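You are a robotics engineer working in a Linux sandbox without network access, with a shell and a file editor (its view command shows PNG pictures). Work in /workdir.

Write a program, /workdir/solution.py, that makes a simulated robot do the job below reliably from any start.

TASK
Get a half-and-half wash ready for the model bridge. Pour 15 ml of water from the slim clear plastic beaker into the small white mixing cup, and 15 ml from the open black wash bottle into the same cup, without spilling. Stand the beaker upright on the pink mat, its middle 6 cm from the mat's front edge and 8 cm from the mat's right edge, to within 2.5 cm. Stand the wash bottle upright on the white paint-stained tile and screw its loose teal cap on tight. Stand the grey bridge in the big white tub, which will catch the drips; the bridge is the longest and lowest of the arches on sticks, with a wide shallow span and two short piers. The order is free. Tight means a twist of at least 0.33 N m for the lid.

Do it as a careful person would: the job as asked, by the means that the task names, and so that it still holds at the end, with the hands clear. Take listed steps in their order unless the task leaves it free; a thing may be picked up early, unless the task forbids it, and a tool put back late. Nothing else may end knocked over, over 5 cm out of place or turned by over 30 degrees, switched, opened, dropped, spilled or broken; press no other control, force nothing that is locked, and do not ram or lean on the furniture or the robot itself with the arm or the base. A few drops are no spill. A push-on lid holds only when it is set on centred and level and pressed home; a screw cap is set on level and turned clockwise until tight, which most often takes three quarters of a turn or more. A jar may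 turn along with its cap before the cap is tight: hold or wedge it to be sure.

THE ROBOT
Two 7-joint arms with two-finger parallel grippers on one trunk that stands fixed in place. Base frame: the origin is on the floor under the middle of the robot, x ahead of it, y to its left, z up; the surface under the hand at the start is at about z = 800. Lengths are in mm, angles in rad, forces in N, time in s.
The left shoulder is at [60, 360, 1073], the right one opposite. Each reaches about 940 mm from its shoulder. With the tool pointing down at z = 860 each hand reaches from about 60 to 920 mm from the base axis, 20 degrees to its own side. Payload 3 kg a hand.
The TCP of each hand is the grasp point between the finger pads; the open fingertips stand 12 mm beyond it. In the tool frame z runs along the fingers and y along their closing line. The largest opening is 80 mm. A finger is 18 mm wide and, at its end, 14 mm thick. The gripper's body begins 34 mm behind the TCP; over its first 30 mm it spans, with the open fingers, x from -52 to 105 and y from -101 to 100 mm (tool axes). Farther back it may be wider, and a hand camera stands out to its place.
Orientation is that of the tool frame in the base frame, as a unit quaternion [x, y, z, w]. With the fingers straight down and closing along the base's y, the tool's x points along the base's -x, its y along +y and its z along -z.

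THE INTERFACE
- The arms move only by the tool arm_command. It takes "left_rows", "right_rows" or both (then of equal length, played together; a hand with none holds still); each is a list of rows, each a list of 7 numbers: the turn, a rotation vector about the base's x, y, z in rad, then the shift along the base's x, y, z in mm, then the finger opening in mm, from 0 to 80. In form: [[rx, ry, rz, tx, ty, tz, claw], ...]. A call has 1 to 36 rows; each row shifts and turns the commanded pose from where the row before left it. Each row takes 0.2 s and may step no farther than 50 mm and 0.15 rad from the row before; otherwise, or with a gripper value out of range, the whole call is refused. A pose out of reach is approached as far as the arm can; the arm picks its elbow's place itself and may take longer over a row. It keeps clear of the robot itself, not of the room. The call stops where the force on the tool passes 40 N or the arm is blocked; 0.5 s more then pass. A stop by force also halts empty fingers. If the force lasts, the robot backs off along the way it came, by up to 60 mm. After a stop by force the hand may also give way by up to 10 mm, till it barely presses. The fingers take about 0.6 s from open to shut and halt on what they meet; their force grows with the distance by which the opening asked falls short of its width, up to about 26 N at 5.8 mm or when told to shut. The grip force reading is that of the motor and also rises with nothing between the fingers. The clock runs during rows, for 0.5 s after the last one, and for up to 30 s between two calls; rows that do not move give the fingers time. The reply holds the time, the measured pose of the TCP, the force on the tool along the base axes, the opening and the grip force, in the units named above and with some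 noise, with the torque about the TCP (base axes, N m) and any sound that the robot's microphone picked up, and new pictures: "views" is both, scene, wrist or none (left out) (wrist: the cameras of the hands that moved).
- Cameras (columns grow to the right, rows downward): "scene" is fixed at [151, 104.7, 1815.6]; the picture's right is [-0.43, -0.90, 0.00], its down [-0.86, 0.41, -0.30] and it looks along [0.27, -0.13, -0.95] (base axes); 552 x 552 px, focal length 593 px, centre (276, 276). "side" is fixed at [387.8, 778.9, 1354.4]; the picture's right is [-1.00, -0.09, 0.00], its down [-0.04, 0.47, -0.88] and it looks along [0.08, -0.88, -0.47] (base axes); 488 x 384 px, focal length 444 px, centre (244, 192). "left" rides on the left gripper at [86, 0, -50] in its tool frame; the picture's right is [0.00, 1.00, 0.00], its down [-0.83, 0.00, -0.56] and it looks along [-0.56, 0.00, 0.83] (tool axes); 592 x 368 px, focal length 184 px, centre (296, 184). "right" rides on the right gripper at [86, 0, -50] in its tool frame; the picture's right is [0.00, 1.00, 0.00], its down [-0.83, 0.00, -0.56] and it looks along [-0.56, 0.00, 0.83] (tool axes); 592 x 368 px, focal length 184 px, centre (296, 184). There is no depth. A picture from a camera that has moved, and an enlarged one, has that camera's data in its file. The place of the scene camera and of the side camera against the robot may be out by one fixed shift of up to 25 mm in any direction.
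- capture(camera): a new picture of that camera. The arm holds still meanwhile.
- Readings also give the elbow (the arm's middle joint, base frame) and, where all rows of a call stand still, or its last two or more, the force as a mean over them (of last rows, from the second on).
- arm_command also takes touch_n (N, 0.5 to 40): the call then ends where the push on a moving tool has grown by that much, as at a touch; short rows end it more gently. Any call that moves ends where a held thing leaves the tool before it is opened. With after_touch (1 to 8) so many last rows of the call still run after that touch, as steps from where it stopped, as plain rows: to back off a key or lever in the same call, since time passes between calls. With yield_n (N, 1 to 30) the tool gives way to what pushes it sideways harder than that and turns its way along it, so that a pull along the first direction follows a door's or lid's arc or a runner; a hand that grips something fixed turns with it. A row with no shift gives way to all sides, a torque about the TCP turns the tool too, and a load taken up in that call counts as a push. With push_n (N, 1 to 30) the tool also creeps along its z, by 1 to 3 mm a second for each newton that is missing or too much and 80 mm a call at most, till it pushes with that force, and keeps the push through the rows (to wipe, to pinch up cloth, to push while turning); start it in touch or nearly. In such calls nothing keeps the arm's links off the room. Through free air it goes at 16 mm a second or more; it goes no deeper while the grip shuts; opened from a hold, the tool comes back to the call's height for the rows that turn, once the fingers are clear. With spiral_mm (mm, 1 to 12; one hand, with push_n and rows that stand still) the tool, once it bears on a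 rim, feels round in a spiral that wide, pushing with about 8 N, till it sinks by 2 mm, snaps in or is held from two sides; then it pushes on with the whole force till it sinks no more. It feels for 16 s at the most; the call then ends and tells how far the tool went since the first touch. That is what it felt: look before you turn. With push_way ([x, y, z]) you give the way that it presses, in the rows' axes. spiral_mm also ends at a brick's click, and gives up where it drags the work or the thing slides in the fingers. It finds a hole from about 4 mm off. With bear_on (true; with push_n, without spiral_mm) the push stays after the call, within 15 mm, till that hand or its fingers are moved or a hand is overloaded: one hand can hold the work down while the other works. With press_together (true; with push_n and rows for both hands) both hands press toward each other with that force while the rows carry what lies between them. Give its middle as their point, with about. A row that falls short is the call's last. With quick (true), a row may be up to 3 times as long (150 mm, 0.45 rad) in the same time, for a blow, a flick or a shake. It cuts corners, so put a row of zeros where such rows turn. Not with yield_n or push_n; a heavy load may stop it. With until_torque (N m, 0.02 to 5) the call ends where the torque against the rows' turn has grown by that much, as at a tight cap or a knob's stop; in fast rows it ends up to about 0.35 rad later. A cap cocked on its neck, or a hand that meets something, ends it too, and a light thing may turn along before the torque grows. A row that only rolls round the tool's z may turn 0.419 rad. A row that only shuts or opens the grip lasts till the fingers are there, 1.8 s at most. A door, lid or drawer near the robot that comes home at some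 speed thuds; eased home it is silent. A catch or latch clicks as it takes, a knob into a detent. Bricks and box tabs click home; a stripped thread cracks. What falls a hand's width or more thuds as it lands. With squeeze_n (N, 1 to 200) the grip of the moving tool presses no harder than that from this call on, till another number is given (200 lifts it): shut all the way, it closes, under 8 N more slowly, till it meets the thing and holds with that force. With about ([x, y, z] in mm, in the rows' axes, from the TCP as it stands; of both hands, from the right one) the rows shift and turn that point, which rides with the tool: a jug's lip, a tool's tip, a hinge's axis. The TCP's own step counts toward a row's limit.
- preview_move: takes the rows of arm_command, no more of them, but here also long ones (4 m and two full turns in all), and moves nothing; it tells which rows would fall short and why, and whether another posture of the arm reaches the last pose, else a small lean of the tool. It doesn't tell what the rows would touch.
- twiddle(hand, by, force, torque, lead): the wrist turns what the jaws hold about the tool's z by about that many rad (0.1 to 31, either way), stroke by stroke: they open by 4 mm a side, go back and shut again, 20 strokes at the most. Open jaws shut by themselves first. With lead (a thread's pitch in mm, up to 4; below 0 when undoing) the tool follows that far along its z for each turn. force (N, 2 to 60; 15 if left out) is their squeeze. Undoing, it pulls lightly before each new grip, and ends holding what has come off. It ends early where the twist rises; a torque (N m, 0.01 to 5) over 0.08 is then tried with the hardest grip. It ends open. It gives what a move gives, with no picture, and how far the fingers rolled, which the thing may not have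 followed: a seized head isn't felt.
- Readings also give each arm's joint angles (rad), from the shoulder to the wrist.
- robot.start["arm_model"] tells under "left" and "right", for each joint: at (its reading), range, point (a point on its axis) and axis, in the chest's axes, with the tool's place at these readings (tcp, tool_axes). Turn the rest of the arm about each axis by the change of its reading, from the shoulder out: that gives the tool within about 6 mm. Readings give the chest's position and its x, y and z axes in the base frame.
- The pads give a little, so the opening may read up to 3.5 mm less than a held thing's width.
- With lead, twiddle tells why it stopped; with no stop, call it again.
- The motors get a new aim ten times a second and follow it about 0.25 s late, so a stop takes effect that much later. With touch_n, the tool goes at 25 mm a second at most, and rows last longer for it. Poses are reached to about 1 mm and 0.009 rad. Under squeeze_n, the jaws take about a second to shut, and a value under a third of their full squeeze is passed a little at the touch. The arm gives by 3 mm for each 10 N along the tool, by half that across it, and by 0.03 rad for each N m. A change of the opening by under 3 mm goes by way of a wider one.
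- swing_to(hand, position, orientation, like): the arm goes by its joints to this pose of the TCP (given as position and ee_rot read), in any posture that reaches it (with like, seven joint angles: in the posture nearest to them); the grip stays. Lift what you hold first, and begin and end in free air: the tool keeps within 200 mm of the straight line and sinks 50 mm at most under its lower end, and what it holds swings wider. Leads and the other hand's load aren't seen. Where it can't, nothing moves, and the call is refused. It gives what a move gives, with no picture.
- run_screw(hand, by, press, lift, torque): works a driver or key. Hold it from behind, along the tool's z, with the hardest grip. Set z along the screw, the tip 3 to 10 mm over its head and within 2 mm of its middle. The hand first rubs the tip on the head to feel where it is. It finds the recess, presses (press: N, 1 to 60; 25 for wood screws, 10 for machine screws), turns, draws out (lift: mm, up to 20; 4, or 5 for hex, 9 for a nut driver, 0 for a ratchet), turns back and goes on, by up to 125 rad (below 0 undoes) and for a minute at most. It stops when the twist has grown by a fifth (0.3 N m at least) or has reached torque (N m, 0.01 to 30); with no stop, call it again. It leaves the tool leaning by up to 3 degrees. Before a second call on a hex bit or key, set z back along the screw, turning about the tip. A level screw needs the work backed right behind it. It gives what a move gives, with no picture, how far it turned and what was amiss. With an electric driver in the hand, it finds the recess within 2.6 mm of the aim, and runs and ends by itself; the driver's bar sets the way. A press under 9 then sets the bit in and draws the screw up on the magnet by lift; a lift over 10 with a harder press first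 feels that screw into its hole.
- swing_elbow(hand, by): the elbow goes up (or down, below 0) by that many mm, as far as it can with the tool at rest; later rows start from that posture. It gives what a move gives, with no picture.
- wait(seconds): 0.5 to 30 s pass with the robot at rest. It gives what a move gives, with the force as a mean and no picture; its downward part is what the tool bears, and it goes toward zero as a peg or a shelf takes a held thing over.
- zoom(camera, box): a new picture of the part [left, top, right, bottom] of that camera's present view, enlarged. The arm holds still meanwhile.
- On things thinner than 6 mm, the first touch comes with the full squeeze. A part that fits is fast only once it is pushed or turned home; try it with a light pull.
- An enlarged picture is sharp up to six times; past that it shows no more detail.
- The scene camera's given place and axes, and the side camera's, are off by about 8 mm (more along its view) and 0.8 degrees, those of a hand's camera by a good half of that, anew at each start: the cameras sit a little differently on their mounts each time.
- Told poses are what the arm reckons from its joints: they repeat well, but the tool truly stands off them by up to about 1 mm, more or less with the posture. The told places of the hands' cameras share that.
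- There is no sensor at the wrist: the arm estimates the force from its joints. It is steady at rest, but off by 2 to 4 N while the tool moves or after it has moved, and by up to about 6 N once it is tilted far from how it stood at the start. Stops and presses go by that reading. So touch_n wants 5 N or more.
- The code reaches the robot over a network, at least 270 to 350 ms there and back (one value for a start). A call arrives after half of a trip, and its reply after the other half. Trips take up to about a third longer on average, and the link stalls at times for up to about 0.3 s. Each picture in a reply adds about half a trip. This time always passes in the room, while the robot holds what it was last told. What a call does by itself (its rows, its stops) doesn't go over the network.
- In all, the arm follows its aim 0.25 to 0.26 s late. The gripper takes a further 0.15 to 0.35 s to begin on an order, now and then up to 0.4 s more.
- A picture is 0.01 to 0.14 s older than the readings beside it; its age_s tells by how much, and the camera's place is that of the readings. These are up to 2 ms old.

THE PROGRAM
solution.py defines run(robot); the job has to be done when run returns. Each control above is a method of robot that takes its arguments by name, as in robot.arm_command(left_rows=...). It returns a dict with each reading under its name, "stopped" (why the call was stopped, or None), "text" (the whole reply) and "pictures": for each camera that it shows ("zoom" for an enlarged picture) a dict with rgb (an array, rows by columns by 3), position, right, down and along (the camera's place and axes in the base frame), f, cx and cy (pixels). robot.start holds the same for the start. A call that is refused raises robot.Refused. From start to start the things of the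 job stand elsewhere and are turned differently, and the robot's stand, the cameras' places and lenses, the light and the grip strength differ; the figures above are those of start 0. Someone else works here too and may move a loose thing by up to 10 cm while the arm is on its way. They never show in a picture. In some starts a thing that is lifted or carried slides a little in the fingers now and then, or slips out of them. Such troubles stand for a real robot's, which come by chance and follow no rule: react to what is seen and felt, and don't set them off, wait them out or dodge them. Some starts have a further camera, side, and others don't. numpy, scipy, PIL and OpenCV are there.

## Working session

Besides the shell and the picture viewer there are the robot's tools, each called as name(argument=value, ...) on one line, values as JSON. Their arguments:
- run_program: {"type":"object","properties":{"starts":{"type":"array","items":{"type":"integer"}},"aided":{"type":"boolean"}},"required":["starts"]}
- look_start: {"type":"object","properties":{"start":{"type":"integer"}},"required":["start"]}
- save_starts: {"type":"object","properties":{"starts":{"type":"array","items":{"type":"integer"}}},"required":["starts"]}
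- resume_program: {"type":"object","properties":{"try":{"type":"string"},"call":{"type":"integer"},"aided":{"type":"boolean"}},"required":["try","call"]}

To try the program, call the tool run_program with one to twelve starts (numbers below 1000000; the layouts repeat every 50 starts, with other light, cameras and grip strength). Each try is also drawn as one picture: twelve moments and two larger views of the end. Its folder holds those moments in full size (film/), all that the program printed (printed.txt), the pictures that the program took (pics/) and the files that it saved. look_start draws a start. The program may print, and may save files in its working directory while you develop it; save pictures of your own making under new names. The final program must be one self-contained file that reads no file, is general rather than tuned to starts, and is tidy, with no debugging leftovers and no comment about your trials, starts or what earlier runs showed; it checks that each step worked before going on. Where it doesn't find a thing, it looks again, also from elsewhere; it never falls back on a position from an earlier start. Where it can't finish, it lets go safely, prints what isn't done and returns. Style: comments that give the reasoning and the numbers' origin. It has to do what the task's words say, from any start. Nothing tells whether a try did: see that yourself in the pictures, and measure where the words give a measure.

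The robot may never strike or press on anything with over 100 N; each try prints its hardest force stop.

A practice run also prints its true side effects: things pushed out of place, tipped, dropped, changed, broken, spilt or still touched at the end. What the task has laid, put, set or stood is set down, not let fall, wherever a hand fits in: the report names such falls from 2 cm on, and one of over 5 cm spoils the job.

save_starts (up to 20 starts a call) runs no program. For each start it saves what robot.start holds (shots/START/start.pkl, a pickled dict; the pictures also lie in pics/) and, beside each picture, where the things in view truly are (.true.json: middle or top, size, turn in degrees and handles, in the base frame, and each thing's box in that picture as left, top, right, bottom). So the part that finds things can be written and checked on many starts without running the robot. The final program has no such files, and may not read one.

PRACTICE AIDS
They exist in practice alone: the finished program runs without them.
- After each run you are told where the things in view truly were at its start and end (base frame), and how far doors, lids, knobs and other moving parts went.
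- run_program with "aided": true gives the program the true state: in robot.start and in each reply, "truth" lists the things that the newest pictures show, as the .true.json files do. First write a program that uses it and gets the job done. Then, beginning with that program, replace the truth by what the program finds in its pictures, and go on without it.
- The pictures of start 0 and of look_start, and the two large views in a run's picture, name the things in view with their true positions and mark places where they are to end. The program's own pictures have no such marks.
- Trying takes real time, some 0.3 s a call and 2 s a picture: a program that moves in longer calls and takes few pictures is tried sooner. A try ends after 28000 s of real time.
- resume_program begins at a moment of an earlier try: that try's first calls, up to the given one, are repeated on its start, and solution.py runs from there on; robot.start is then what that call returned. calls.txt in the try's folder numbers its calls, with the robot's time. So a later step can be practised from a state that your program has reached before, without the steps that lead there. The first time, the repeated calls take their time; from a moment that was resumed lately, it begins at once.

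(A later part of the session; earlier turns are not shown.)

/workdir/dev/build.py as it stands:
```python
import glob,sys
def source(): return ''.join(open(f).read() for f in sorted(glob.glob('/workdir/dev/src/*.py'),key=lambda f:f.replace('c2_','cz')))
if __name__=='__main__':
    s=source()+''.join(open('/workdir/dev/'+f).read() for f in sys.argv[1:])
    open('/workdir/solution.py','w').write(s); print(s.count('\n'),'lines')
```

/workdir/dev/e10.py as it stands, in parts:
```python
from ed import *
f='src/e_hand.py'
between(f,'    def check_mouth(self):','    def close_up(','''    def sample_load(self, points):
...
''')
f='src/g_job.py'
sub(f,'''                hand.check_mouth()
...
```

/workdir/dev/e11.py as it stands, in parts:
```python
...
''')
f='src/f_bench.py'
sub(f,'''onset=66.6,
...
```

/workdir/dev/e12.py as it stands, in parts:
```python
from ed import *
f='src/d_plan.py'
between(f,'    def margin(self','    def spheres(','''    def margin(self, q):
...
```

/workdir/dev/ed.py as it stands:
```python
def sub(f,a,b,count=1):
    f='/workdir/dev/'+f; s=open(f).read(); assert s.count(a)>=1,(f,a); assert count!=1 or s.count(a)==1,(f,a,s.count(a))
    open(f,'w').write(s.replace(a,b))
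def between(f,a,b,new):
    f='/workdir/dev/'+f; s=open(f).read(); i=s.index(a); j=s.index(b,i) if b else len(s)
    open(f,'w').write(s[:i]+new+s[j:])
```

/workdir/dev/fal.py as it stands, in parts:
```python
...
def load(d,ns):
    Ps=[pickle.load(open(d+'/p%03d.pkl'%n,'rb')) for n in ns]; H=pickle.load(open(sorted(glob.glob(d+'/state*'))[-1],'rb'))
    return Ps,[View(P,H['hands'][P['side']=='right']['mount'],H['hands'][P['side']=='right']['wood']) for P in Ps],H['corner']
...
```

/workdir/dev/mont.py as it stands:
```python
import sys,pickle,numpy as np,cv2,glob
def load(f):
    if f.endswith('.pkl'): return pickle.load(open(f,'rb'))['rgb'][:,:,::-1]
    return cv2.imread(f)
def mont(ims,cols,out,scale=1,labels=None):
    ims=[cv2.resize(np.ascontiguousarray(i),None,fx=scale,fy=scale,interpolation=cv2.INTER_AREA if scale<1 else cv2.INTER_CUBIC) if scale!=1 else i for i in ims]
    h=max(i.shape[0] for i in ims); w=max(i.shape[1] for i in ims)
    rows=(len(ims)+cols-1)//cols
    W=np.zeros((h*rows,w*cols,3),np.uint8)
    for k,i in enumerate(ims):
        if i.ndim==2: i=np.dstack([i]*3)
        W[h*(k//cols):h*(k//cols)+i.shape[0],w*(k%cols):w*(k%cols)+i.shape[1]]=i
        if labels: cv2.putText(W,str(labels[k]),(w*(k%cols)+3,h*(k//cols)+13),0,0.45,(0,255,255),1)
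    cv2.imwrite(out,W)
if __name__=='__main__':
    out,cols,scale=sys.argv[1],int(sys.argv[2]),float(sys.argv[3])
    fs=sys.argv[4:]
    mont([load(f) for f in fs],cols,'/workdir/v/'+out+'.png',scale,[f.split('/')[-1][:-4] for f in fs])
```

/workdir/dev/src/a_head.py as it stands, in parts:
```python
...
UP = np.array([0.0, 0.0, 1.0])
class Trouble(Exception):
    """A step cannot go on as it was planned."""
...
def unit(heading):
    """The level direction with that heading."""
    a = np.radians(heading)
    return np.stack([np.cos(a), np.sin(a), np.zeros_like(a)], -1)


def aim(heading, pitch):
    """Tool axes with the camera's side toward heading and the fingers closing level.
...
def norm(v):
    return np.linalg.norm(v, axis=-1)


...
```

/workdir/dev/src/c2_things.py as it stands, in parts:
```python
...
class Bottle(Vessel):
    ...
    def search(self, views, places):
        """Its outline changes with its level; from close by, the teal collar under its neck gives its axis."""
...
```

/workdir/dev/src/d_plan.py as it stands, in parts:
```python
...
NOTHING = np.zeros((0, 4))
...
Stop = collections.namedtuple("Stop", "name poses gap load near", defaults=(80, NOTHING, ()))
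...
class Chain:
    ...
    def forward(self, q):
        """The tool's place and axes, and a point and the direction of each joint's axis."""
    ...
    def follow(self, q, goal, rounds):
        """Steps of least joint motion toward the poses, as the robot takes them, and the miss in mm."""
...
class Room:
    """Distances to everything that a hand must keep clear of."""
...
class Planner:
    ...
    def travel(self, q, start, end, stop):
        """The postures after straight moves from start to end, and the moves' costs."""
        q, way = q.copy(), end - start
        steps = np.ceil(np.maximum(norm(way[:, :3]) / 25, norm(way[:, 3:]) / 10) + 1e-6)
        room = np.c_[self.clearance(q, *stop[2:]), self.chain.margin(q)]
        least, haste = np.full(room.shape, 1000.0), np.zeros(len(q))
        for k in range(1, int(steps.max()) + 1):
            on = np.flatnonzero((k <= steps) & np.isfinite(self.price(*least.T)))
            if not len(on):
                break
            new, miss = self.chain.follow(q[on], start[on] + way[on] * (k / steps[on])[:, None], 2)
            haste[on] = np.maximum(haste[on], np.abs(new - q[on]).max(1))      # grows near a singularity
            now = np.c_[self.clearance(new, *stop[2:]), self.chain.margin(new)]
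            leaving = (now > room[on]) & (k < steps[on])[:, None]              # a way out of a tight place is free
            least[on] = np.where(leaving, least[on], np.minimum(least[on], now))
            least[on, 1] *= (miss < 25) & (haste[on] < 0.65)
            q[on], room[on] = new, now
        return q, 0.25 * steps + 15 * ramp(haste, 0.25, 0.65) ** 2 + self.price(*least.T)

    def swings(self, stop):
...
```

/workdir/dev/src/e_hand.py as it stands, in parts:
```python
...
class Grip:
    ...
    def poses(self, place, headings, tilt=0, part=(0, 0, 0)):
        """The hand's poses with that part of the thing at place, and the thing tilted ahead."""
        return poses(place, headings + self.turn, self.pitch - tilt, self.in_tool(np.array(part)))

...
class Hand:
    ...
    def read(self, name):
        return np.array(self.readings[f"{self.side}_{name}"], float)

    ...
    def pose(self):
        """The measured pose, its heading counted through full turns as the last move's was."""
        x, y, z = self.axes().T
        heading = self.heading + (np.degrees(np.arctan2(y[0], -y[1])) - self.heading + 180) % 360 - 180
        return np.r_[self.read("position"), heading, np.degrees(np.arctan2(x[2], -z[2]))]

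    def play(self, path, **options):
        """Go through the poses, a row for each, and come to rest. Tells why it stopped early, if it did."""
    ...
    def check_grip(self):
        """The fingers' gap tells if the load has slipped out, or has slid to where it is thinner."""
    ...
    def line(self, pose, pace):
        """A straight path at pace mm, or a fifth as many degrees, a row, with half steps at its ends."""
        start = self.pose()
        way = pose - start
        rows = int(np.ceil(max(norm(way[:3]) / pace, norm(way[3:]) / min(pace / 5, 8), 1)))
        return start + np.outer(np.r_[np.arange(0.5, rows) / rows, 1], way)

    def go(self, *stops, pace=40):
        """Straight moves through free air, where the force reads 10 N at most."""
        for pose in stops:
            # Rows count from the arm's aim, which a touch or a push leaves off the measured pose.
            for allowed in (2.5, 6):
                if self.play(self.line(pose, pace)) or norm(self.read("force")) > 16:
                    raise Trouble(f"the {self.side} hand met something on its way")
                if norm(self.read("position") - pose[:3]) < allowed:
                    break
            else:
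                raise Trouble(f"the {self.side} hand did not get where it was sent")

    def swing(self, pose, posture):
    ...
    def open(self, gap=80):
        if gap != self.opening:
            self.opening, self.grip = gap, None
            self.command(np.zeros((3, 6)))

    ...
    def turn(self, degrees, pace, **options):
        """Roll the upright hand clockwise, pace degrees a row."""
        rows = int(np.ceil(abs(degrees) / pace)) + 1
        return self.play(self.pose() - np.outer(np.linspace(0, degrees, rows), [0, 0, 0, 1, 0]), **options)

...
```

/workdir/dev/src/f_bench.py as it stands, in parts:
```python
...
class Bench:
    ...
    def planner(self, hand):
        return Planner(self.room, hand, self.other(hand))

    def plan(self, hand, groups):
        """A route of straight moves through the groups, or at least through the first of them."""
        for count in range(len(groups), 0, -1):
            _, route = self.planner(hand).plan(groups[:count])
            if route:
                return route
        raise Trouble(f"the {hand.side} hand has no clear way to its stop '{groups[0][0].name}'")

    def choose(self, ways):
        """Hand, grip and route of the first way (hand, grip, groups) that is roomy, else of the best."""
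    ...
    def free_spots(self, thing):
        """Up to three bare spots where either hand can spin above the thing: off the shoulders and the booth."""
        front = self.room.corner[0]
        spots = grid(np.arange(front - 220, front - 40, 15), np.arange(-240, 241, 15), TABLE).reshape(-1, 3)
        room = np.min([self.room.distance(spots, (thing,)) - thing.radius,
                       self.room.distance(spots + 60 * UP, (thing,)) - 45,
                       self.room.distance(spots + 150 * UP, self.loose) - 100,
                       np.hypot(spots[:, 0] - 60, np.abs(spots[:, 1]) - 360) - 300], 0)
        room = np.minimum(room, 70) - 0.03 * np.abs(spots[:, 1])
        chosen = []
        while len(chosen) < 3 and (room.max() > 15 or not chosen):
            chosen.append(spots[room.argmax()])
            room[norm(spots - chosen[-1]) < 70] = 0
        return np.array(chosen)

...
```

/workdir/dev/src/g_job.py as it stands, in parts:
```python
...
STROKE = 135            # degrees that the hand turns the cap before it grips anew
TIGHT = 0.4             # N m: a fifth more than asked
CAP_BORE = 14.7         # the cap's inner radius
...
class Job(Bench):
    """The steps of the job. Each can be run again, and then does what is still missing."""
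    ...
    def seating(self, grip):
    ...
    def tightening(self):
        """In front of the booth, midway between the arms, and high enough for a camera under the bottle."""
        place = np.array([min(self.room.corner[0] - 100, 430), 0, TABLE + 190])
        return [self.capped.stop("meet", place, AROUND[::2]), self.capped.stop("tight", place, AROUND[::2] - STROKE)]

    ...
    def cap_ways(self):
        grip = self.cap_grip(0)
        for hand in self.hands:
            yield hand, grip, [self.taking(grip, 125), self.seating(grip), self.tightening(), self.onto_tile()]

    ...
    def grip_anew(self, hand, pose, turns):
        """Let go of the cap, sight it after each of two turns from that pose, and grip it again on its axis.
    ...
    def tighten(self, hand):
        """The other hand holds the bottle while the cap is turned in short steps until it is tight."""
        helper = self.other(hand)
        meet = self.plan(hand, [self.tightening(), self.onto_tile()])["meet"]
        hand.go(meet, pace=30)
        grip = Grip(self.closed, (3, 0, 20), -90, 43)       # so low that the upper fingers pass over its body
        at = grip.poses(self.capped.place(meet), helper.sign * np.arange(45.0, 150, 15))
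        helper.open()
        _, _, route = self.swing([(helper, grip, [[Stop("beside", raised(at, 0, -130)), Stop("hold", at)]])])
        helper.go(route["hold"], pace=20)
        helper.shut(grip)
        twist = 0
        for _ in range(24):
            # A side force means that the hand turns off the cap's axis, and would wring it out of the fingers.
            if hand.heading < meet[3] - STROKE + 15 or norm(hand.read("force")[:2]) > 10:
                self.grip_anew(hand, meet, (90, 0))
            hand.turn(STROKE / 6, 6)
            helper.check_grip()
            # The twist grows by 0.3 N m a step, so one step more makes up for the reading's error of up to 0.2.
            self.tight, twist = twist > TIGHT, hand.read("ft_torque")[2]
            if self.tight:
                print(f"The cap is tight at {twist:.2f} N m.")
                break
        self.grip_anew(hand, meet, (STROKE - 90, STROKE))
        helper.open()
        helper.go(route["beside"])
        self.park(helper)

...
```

View /workdir/runs/041_start225/film.png

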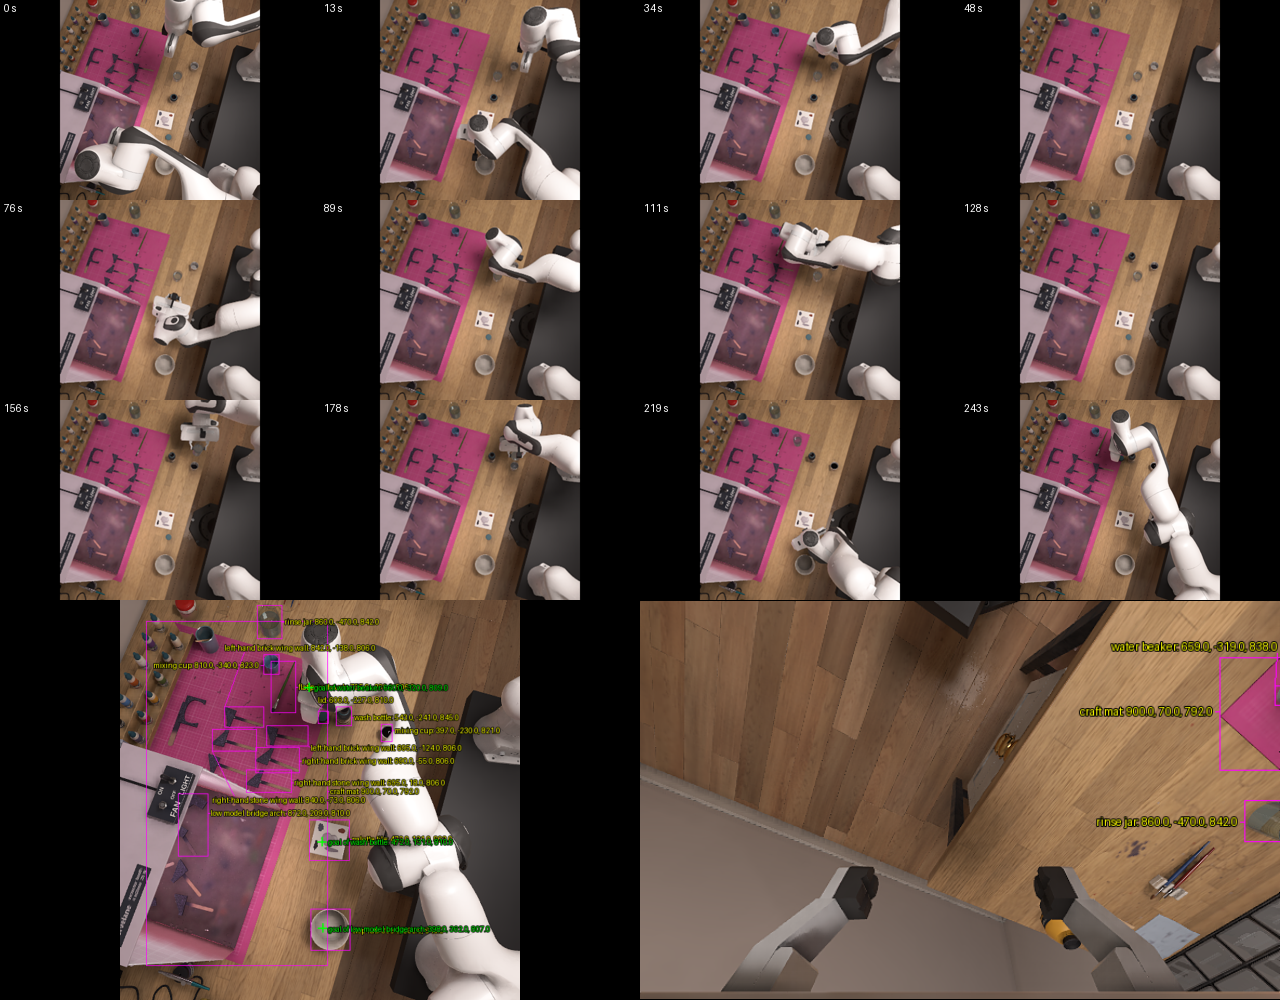

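```bash
cd /workdir/dev; cat > ../solution.py <<'E'
import pickle
def run(robot):
    s=robot.start
    print({k:v for k,v in s.items() if k.startswith('left') or k in('stopped','time')}); print(s['text'][:600])
    pickle.dump({k:v for k,v in s.items() if k!='pictures'},open('s.pkl','wb'))
E
R=../runs/041_start224/pics; python3 mont.py p 2 1.4 $R/077_right.png $R/082_right.png $R/114_right.png $R/121_right.png
```

```text
(no output)
```

resume_program(try="041_start225", call=94, aided=true)

```text
start 225: the program ran to its end; ended at 226 s after 0 calls; force stops 0; side effects: wash pot/cap is still touched; picture: runs/042_start225/film.png
truly, at the start (base frame, mm): water beaker middle [476.0, -136.0, 836.0], turned -32.0 degrees; mixing cup middle [397.0, -230.0, 821.0], turned 28.0 degrees; craft mat middle [900.0, 70.0, 792.0], turned -90.0 degrees; wash bottle middle [459.0, -2.0, 845.0], turned -131.0 degrees; palette tile middle [472.0, 131.0, 803.0], turned -175.0 degrees; low model bridge arch middle [872.0, 209.0, 810.0], turned -104.0 degrees; slop tub middle [398.0, 362.0, 840.0], turned -161.0 degrees; booth fan switch middle [806.0, 192.0, 1181.0], turned to -24.0 degrees (shut -24.0, open 24.0); booth light switch middle [820.0, 138.0, 1181.0], turned to 24.0 degrees (shut -24.0, open 24.0); airbrush trigger middle [717.0, 600.0, 893.0], slid to -0.0 (shut 0.0, open 4.0); left-hand stone wing wall middle [787.0, 435.0, 811.0], turned -85.0 degrees; lid middle [420.0, 220.0, 808.0], turned -90.0 degrees; left-hand brick wing wall middle [832.0, 373.0, 811.0], turned -121.0 degrees; left-hand brick wing wall middle [695.0, -124.0, 806.0], turned -87.0 degrees; airbrush middle [723.0, 600.0, 842.0], turned -90.0 degrees; right-hand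 brick wing wall middle [690.0, -55.0, 806.0], turned -93.0 degrees
truly, at the end (base frame, mm): water beaker middle [659.0, -319.0, 838.0], turned 163.0 degrees; mixing cup middle [397.0, -230.0, 821.0], turned 28.0 degrees; craft mat middle [900.0, 70.0, 792.0], turned -90.0 degrees; wash bottle middle [543.0, -241.0, 845.0], turned 153.0 degrees; palette tile middle [472.0, 131.0, 803.0], turned -175.0 degrees; low model bridge arch middle [872.0, 209.0, 810.0], turned -104.0 degrees; slop tub middle [398.0, 362.0, 840.0], turned -161.0 degrees; lid middle [609.0, -228.0, 933.0], turned -46.0 degrees; left-hand brick wing wall middle [695.0, -124.0, 806.0], turned -87.0 degrees; flat paintbrush middle [755.0, -290.0, 806.0], turned 86.0 degrees; right-hand brick wing wall middle [690.0, -55.0, 806.0], turned -93.0 degrees; mixing cup middle [810.0, -340.0, 823.0], turned -70.0 degrees; left-hand brick wing wall middle [842.0, -138.0, 806.0], turned -92.0 degrees; right-hand stone wing wall middle [695.0, 18.0, 806.0], turned -88.0 degrees; right-hand stone wing wall middle [840.0, -73.0, 806.0], turned -87.0 degrees; rinse jar middle [860.0, -470.0, 842.0], turned -90.0 degrees
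truly, parts that move: booth fan switch turns from -24 (shut) to 24 (open) degrees: -24 at the start, -24 to -24 on the way, -24 at the end; booth light switch turns from -24 (shut) to 24 (open) degrees: 24 at the start, 24 to 24 on the way, 24 at the end; airbrush trigger slides from 0 (shut) to 4 (open) mm: -0 at the start, -0 to -0 on the way, -0 at the end
{'stopped': None, 'time': 226.3, 'left_position': [607.6, -228.4, 938.7], 'left_ee_rot': [0.008, 1.0, 0.0, 0.003], 'left_force': [0.4, 0.0, -1.0], 'left_ft_torque': [-0.02, 0.21, -0.08], 'left_finger_gap': 32.7, 'left_grip_force': 29.5, 'left_joint angles': [0.792, 1.269, 0.134, 0.372, -0.131, 1.501, 0.826], 'left_elbow': [281.0, 120.0, 1088.8], 'left hand out of reach, approached as far as the arm can': 'row 1 (row 1: the arm is stretched; short by 7.0 mm and 0.017 rad)', "left joints allow a turn about the tool's z of": [4.538, -1.222]}
time: 226.3
left_position: [607.6, -228.4, 938.7]
left_ee_rot: [0.008, 1.0, 0.0, 0.003]
left_force: [0.4, 0.0, -1.0]
left_ft_torque: [-0.02, 0.21, -0.08]
left_finger_gap: 32.7
left_grip_force: 29.5
left_joint angles: [0.792, 1.269, 0.134, 0.372, -0.131, 1.501, 0.826]
left_elbow: [281.0, 120.0, 1088.8]
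left hand out of reach, approached as far as the arm can: row 1 (row 1: the arm is stretched; short by 7.0 mm and 0.017 rad)
right_position: [250.2, -680.0, 1100.1]
right_ee_rot: [0.5, 0.861, 0.045, -0.076]
right_force: [1.4, -0.8, 1.5]
right_ft_torque: [0.22, 0.09, 0.16]
right_finger_gap: 80.1
r
```

View /workdir/v/p.png

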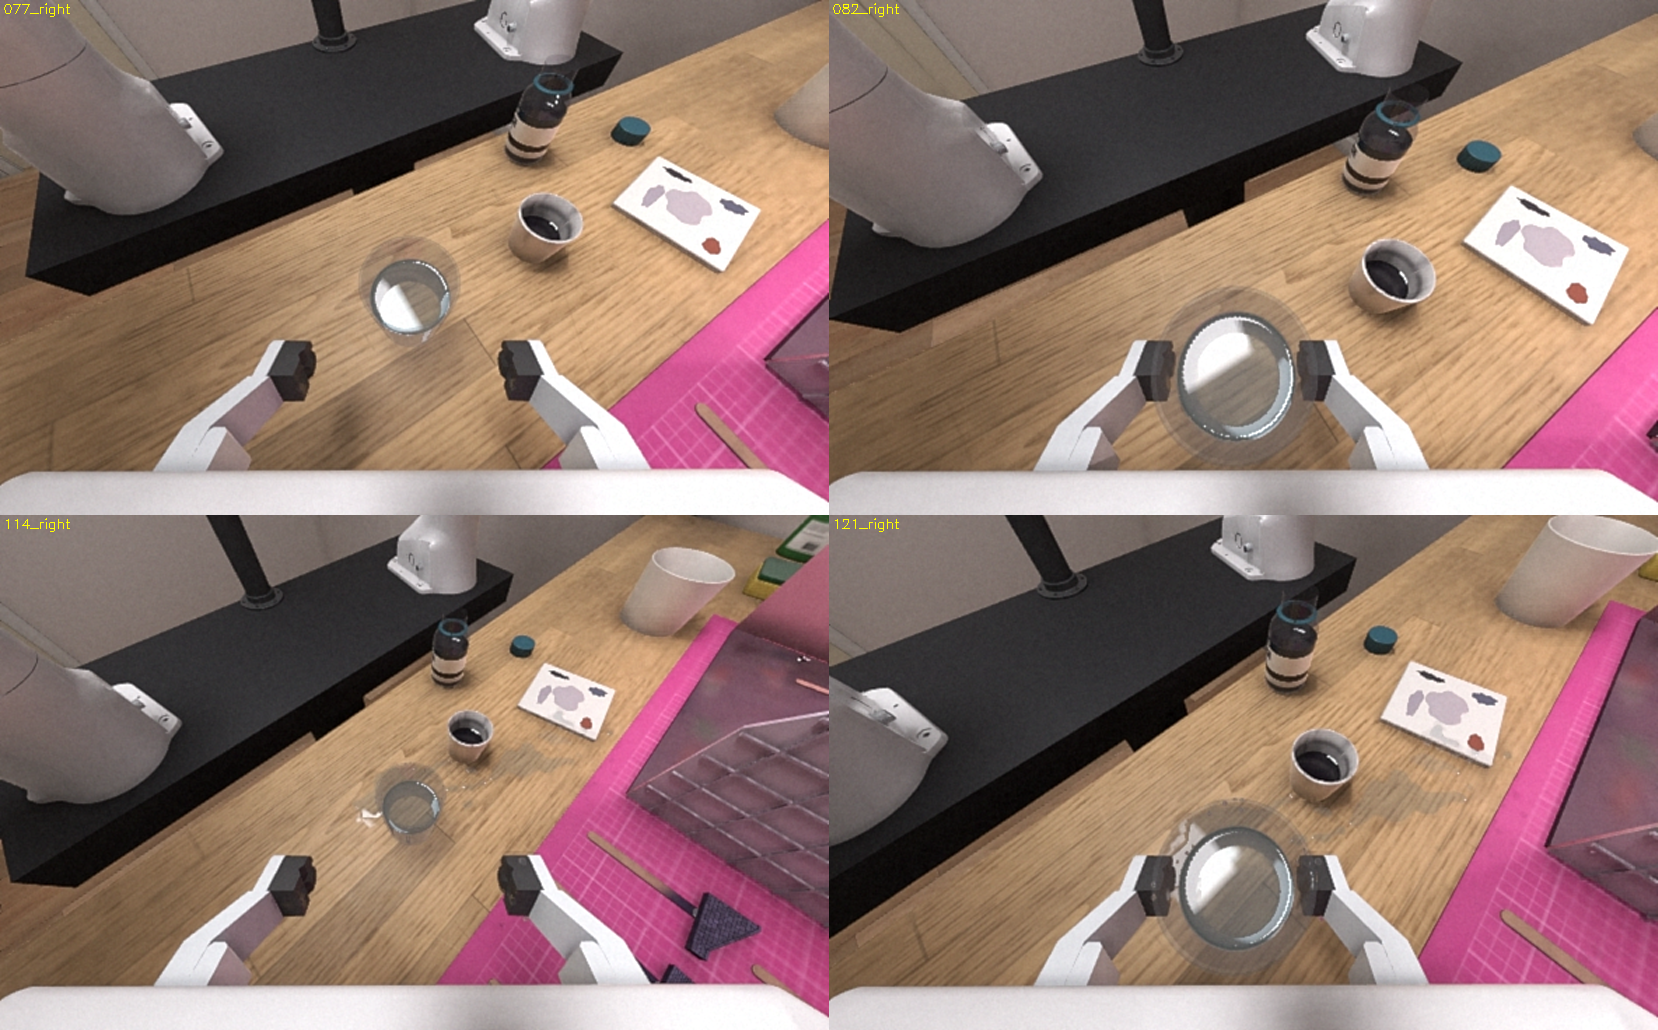

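```bash
cd /workdir/dev; cat > tw.py <<'E'
import glob,re,sys
for d in sorted(glob.glob('../runs/'+sys.argv[1])):
    try: L=open(d+'/log.txt').readlines()
    except OSError: continue
    o=[]; up=None
    for l in L:
        w=l.split()
        if len(w)<3: continue
        if w[1].endswith('tighten/go') and up is None: up=w[2]
        m=re.search(r' T (\S+) (\S+) g',l)
        if not m or 'tighten' not in w[1] or up is None: continue
        t=float(m[1+(up=='r')])
        if w[1].endswith('tighten/shut') or w[1].endswith('grip_anew/shut'): o.append('| (%.2f)'%t)
        if w[1].endswith('tighten/turn'): o.append('%.2f'%t)
    if o: print(d[8:11],d[-3:],' '.join(o).replace('0.','.'))
E
python3 tw.py '0[23][45]_*'; grep -n "^6[2-5] " ../runs/041_start224/calls.txt; sed -n 118,126p ../runs/041_start222/calls.txt | tr '\n' ';'
```

```text
024 180 | (-.05) .05 .12 .13 .01 .01 .41 | (-.01) .37 | (.02)
024 182 | (.03) .10 .04 .06 .01 .15 .57 | (.00) .61 | (-.07)
024 183 | (.21) .12 .18 .09 .12 .15 .72 | (.12) .73 | (.13)
024 184 | (-.11) .00 .10 .01 -.07 .11 .32 | (.12) .39 .46 .39 | (-.06)
024 187 | (-.24) -.08 .07 .07 .15 -.10 .10 | (.11) .58 .41 | (-.04)
024 188 | (-.11) -.05 -.10 -.01 -.07 .05 .00 | (.05) .56 .32 | (-.01)
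024 189 | (.15) .16 .10 .15 .07 .15 .65 | (.11) .68 | (.12)
024 190 | (-.01) -.09 -.11 -.09 .02 -.02 .24 | (-.09) .68 .75 | (-.11)
025 177 | (.11) -.01 -.05 .08 -.01 -.04 .12 | (-.10) .62 .57 | (-.02)
025 181 | (.08) .20 .16 .10 .14 .40 .77 | (.27) .69 | (.08)
025 192 | (-.14) -.04 -.13 .03 -.26 -.21 .25 | (-.15) .27 .42 .48 | (-.03)
025 193 | (-.31) -.32 -.25 -.28 -.33 -.39 -.05 | (-.33) .34 .62 .50 | (-.15)
025 194 | (-.09) -.11 -.07 -.06 -.11 -.09 .28 | (.17) .42 | (.07) .09 | (-.04)
025 196 | (-.04) .05 -.01 .04 .04 -.04 .47 | (.05) .62 | (-.02)
025 199 | (.01) -.04 -.03 -.01 .09 -.04 .01 | (-.09) .51 .57 | (.04)
034 195 | (.12) .24 .12 .16 .08 -.04 .35 | (.07) .40 .68 .42 | (.10)
034 198 | (.02) -.03 .06 .05 .04 -.08 .24 | (.03) .66 .53 | (.04)
034 200 | (.14) .13 .20 .22 .11 .19 .31 | (.10) .63 .67 | (.13)
034 202 | (.00) -.10 -.13 -.14 -.28 -.14 .30 | (-.06) .12 .52 .47 | (-.14)
034 204 | (.20) .10 .12 .14 .11 .18 .55 | (.12) .63 | (-.10)
034 205 | (-.02) .02 -.01 .01 .06 -.08 .45 | (.20) .97 | (-.01)
034 208 | (-.02) .02 -.10 .18 .06 -.03 .30 | (-.05) .70 .55 | (-.05)
035 206 | (-.04) .03 -.03 .04 .11 .09 .51 | (.07) .84 | (-.10)
035 209 | (-.16) -.21 -.19 -.12 -.27 -.02 .19 | (-.15) .18 .19 .14 .30 .38 .32 | (-.19) .59 .32 | (-.13)
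035 210 | (.03) -.04 .06 .05 .04 .09 .39 | (.13) .54 .63 | (-.02)
035 211 | (.09) -.05 -.09 .12 -.08 .18 .43 | (-.11) .63 | (.09)
035 212 | (.16) .19 .16 .10 -.08 .04 .53 | (.19) .69 | (.10)
035 213 | (.07) -.07 .09 -.01 -.02 -.06 .25 | (-.08) .49 .44 | (-.04)
035 214 | (.00) .00 .10 .12 .07 .07 .38 | (-.08) .33 .53 .55 | (-.02)
035 215 | (.03) -.04 .09 -.08 -.11 -.01 .29 | (-.19) .53 .62 | (-.13)
62:62 137.1 s arm_command
63:63 137.5 s capture
64:64 140.3 s arm_command
65:65 142.4 s arm_command
118 275.6 s arm_command;119 276.1 s capture;120 277.7 s arm_command;121 280.4 s arm_command;122 282.6 s arm_command;123 284.7 s arm_command;124 286.9 s arm_command;125 288.4 s arm_command;126 288.8 s capture;
```

```bash
cd /workdir/dev; cat > r225.py <<'E'
import pickle,types,time
from build import source
exec(source())
np.set_printoptions(precision=2,suppress=True,linewidth=200)
s=pickle.load(open('../runs/042_start225/s.pkl','rb'))
if 'arm_model' not in s: s['arm_model']=pickle.load(open('../runs/035_start206/state024.pkl','rb'))['model']
job=Job(types.SimpleNamespace(start=s))
for t,p in((job.tub,(398,362)),(job.tile,(472,131)),(job.cap,(420,220)),(job.bottle,(543,-241)),(job.cup,(397,-230)),(job.beaker,(659,-319))): t.place=np.array([*p,800.]); t.seen=True
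job.room=Room(np.array([600,-400,800.]),job.loose); h=job.hands[0]
h.readings['left_joint angles']=[-1.0,-.5,0,2.4,0,1.2,0]
hand,grip,route=job.choose(job.cap_ways()); print(hand.side); q=route.pop('posture')[None]; P=job.planner(hand); last=route['hover']
for k,p in route.items():
    q,c=P.travel(q,last[None],p[None],Stop(k,None,33,NOTHING,tuple(job.loose))); last=p
    print(k,p,q[0],c,norm(hand.chain.forward(q)[0][0]-p[:3]).round(2))
    if k=='lift':
        hand.readings.update({hand.side+'_joint angles':q[0],hand.side+'_position':p[:3],hand.side+'_ee_rot':Rotation.from_matrix(aim(*p[3:])).as_quat()}); hand.heading=p[3]; ql,pl=q,p
        print('   replan',job.plan(hand,[job.seating(grip),job.tightening()])['sight'])
for hd in (150,165,180,195,210):
    p=grip.poses(job.bottle.place+125*UP-70*unit(hd),float(hd)); q,c=P.travel(ql,pl[None],p[None],Stop(k,None,33,NOTHING,tuple(job.loose))); print(hd,p,q[0],c,norm(hand.chain.forward(q)[0][0]-p[:3]).round(2))
E
python3 r225.py
```

```text
left
hover [462.43 177.57 939.5  135.     0.  ] [ 0.33 -0.1   0.1   2.57  0.02  0.67 -0.37] [0.25] 0.0
near [458.89 181.11 889.5  135.     0.  ] [ 0.32  0.01  0.1   2.61 -0.    0.52 -0.36] [0.75] 0.0
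grip [420.  220.  814.5 135.    0. ] [ 0.3   0.14  0.07  2.76 -0.04  0.24 -0.39] [1.63] 0.0
lift [420.  220.  939.5 135.    0. ] [ 0.3  -0.26  0.08  2.74  0.03  0.66 -0.44] [2.39] 0.0
   replan [ 613.  -241.   939.5  180.     0. ]
sight [ 613.  -241.   939.5  180.     0. ] [ 0.75  0.97  0.14  0.92 -0.12  1.25  0.88] [7.48] 31.93
tipped [ 539.   -241.    913.94  180.    -16.  ] [ 0.92  0.78  0.03  1.36 -0.32  0.86  1.13] [3.98] 0.02
neck [ 543.  -241.   904.5  180.     0. ] [ 0.8   0.92  0.15  1.1  -0.13  1.13  0.95] [0.5] 0.04
turned [ 543.  -241.   894.5   45.     0. ] [ 0.59  0.99  0.51  1.09 -0.46  1.17 -1.27] [3.5] 0.0
hanging [ 543.  -241.   998.5   45.     0. ] [ 0.61  0.91  0.54  0.97 -0.43  1.36 -1.3 ] [1.25] 0.0
back [ 500.57 -283.43  998.5    45.      0.  ] [ 0.71  0.96  0.53  0.86 -0.44  1.41 -1.24] [1.73] 0.0
meet [ 430.     0.  1083.5  150.     0. ] [ 0.34 -0.11  0.42  2.16  0.05  1.09  0.21] [3.25] 0.0
tight [ 430.     0.  1083.5   15.     0. ] [ 0.45 -0.11  0.31  2.16  0.04  1.09 -2.14] [3.5] 0.0
view [ 420.04  101.   1020.5    30.      0.  ] [ 0.38 -0.25  0.24  2.48  0.08  0.91 -2.05] [1.25] 0.0
above [ 472.   131.  1005.5   30.     0. ] [ 0.33 -0.14  0.18  2.41  0.03  0.87 -2.14] [0.75] 0.0
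down [472.  131.  900.5  30.    0. ] [ 0.32  0.07  0.18  2.49 -0.02  0.58 -2.09] [1.25] 0.0
away [ 472.   131.  1005.5   30.     0. ] [ 0.32 -0.14  0.18  2.41  0.03  0.87 -2.14] [1.25] 0.0
150 [ 603.62 -276.    939.5   150.      0.  ] [ 0.87  1.47  0.13  0.1  -0.13  1.67  0.31] [inf] 84.94
165 [ 610.61 -259.12  939.5   165.      0.  ] [ 0.78  1.19  0.18  0.53 -0.17  1.44  0.58] [inf] 26.71
180 [ 613.  -241.   939.5  180.     0. ] [ 0.75  0.97  0.14  0.92 -0.12  1.25  0.88] [7.48] 31.93
195 [ 610.61 -222.88  939.5   195.      0.  ] [ 0.76  1.12  0.14  0.64 -0.13  1.39  1.11] [93.6] 1.02
210 [ 603.62 -206.    939.5   210.      0.  ] [ 0.73  0.96  0.14  0.93 -0.12  1.26  1.37] [4.82] 0.12
```

```bash
cd /workdir/dev; python3 - <<'E'
from ed import *
F='src/f_bench.py'; G='src/g_job.py'; H='src/e_hand.py'; D='src/d_plan.py'
sub(D,'''            q[on], room[on] = new, now
''','''            q[on], room[on] = new, now
        least[:, 1] *= self.chain.follow(q, end, 1)[1] < 3                     # out of reach, the steps never settle
''')
sub(H,'''        for pose in stops:
            # Rows''','''        for pose in stops:
            start = self.pose()
            # Rows''')
sub(H,'''            else:
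                raise Trouble(f"the {self.side} hand did not get''','''            else:
                self.play(self.line(start, pace))           # back to where the arm could move freely
                raise Trouble(f"the {self.side} hand did not get''')
sub(F,'''np.abs(spots[:, 1]) - 360) - 300], 0)
''','''np.abs(spots[:, 1]) - 360) - 300,
                       780 - np.hypot(spots[:, 0] - 60, np.abs(spots[:, 1]) + 360)], 0)
''')
sub(F,'''"""Up to three bare spots where either hand can spin above the thing: off the shoulders and the booth."""''','''"""Up to three bare spots where either hand can spin above the thing: 300 to 780 from each shoulder."""''')
between(G,'''        twist = 0
        for _ in range(24):''','''        self.grip_anew(hand, meet, (STROKE - 90''','''        zeros, twists = [hand.read("ft_torque")[2]], [-np.inf]
        for _ in range(24):
            # A side force means that the hand turns off the cap's axis, and would wring it out of the fingers.
            if hand.heading < meet[3] - STROKE + 15 or norm(hand.read("force")[:2]) > 10:
                self.grip_anew(hand, meet, (90, 0))
                zeros.append(hand.read("ft_torque")[2])
            hand.turn(STROKE / 6, 6)
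            helper.check_grip()
            twists.append(hand.read("ft_torque")[2])
            # Readings scatter by 0.08 N m, so it takes two, and a margin that shrinks as the zero gets known.
            twist = np.mean(sorted(twists)[-2:]) - np.mean(zeros)
            self.tight = twist > TIGHT + 0.16 / len(zeros)
            if self.tight:
                print(f"The cap is tight at {twist:.2f} N m.")
                break
''')
sub(G,'''TIGHT = 0.4             # N m: a fifth more than asked''','''TIGHT = 0.33            # N m, as asked''')
E
python3 r225.py | cut -c1-120 | sed -n 5,12p; python3 build.py wrap.py; awk 'length>120{print FILENAME": "FNR": "length}' src/*.py
```

```text
lift [420.  220.  939.5 135.    0. ] [ 0.3  -0.26  0.08  2.74  0.03  0.66 -0.44] [2.39] 0.0
   replan [ 508.   -301.62  939.5    60.      0.  ]
sight [ 508.   -301.62  939.5    60.      0.  ] [ 0.84  1.11  0.33  0.7  -0.3   1.37 -1.04] [19.19] 0.63
tipped [ 545.   -237.54  913.94   60.    -16.  ] [ 0.51  0.89  0.49  1.26 -0.13  0.97 -1.21] [1.] 0.01
neck [ 543.  -241.   904.5   60.     0. ] [ 0.69  0.94  0.34  1.09 -0.3   1.15 -1.08] [0.5] 0.02
turned [ 543.  -241.   894.5  -75.     0. ] [ 0.51  1.05  0.68  1.07 -0.62  1.21 -3.31] [3.52] 0.0
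hanging [ 543.  -241.   998.5  -75.     0. ] [ 0.53  0.96  0.72  0.96 -0.58  1.4  -3.35] [1.56] 0.0
back [ 527.47 -183.04  998.5   -75.      0.  ] [ 0.3   0.74  0.78  1.38 -0.53  1.23 -3.32] [0.81] 0.01
1765 lines
```

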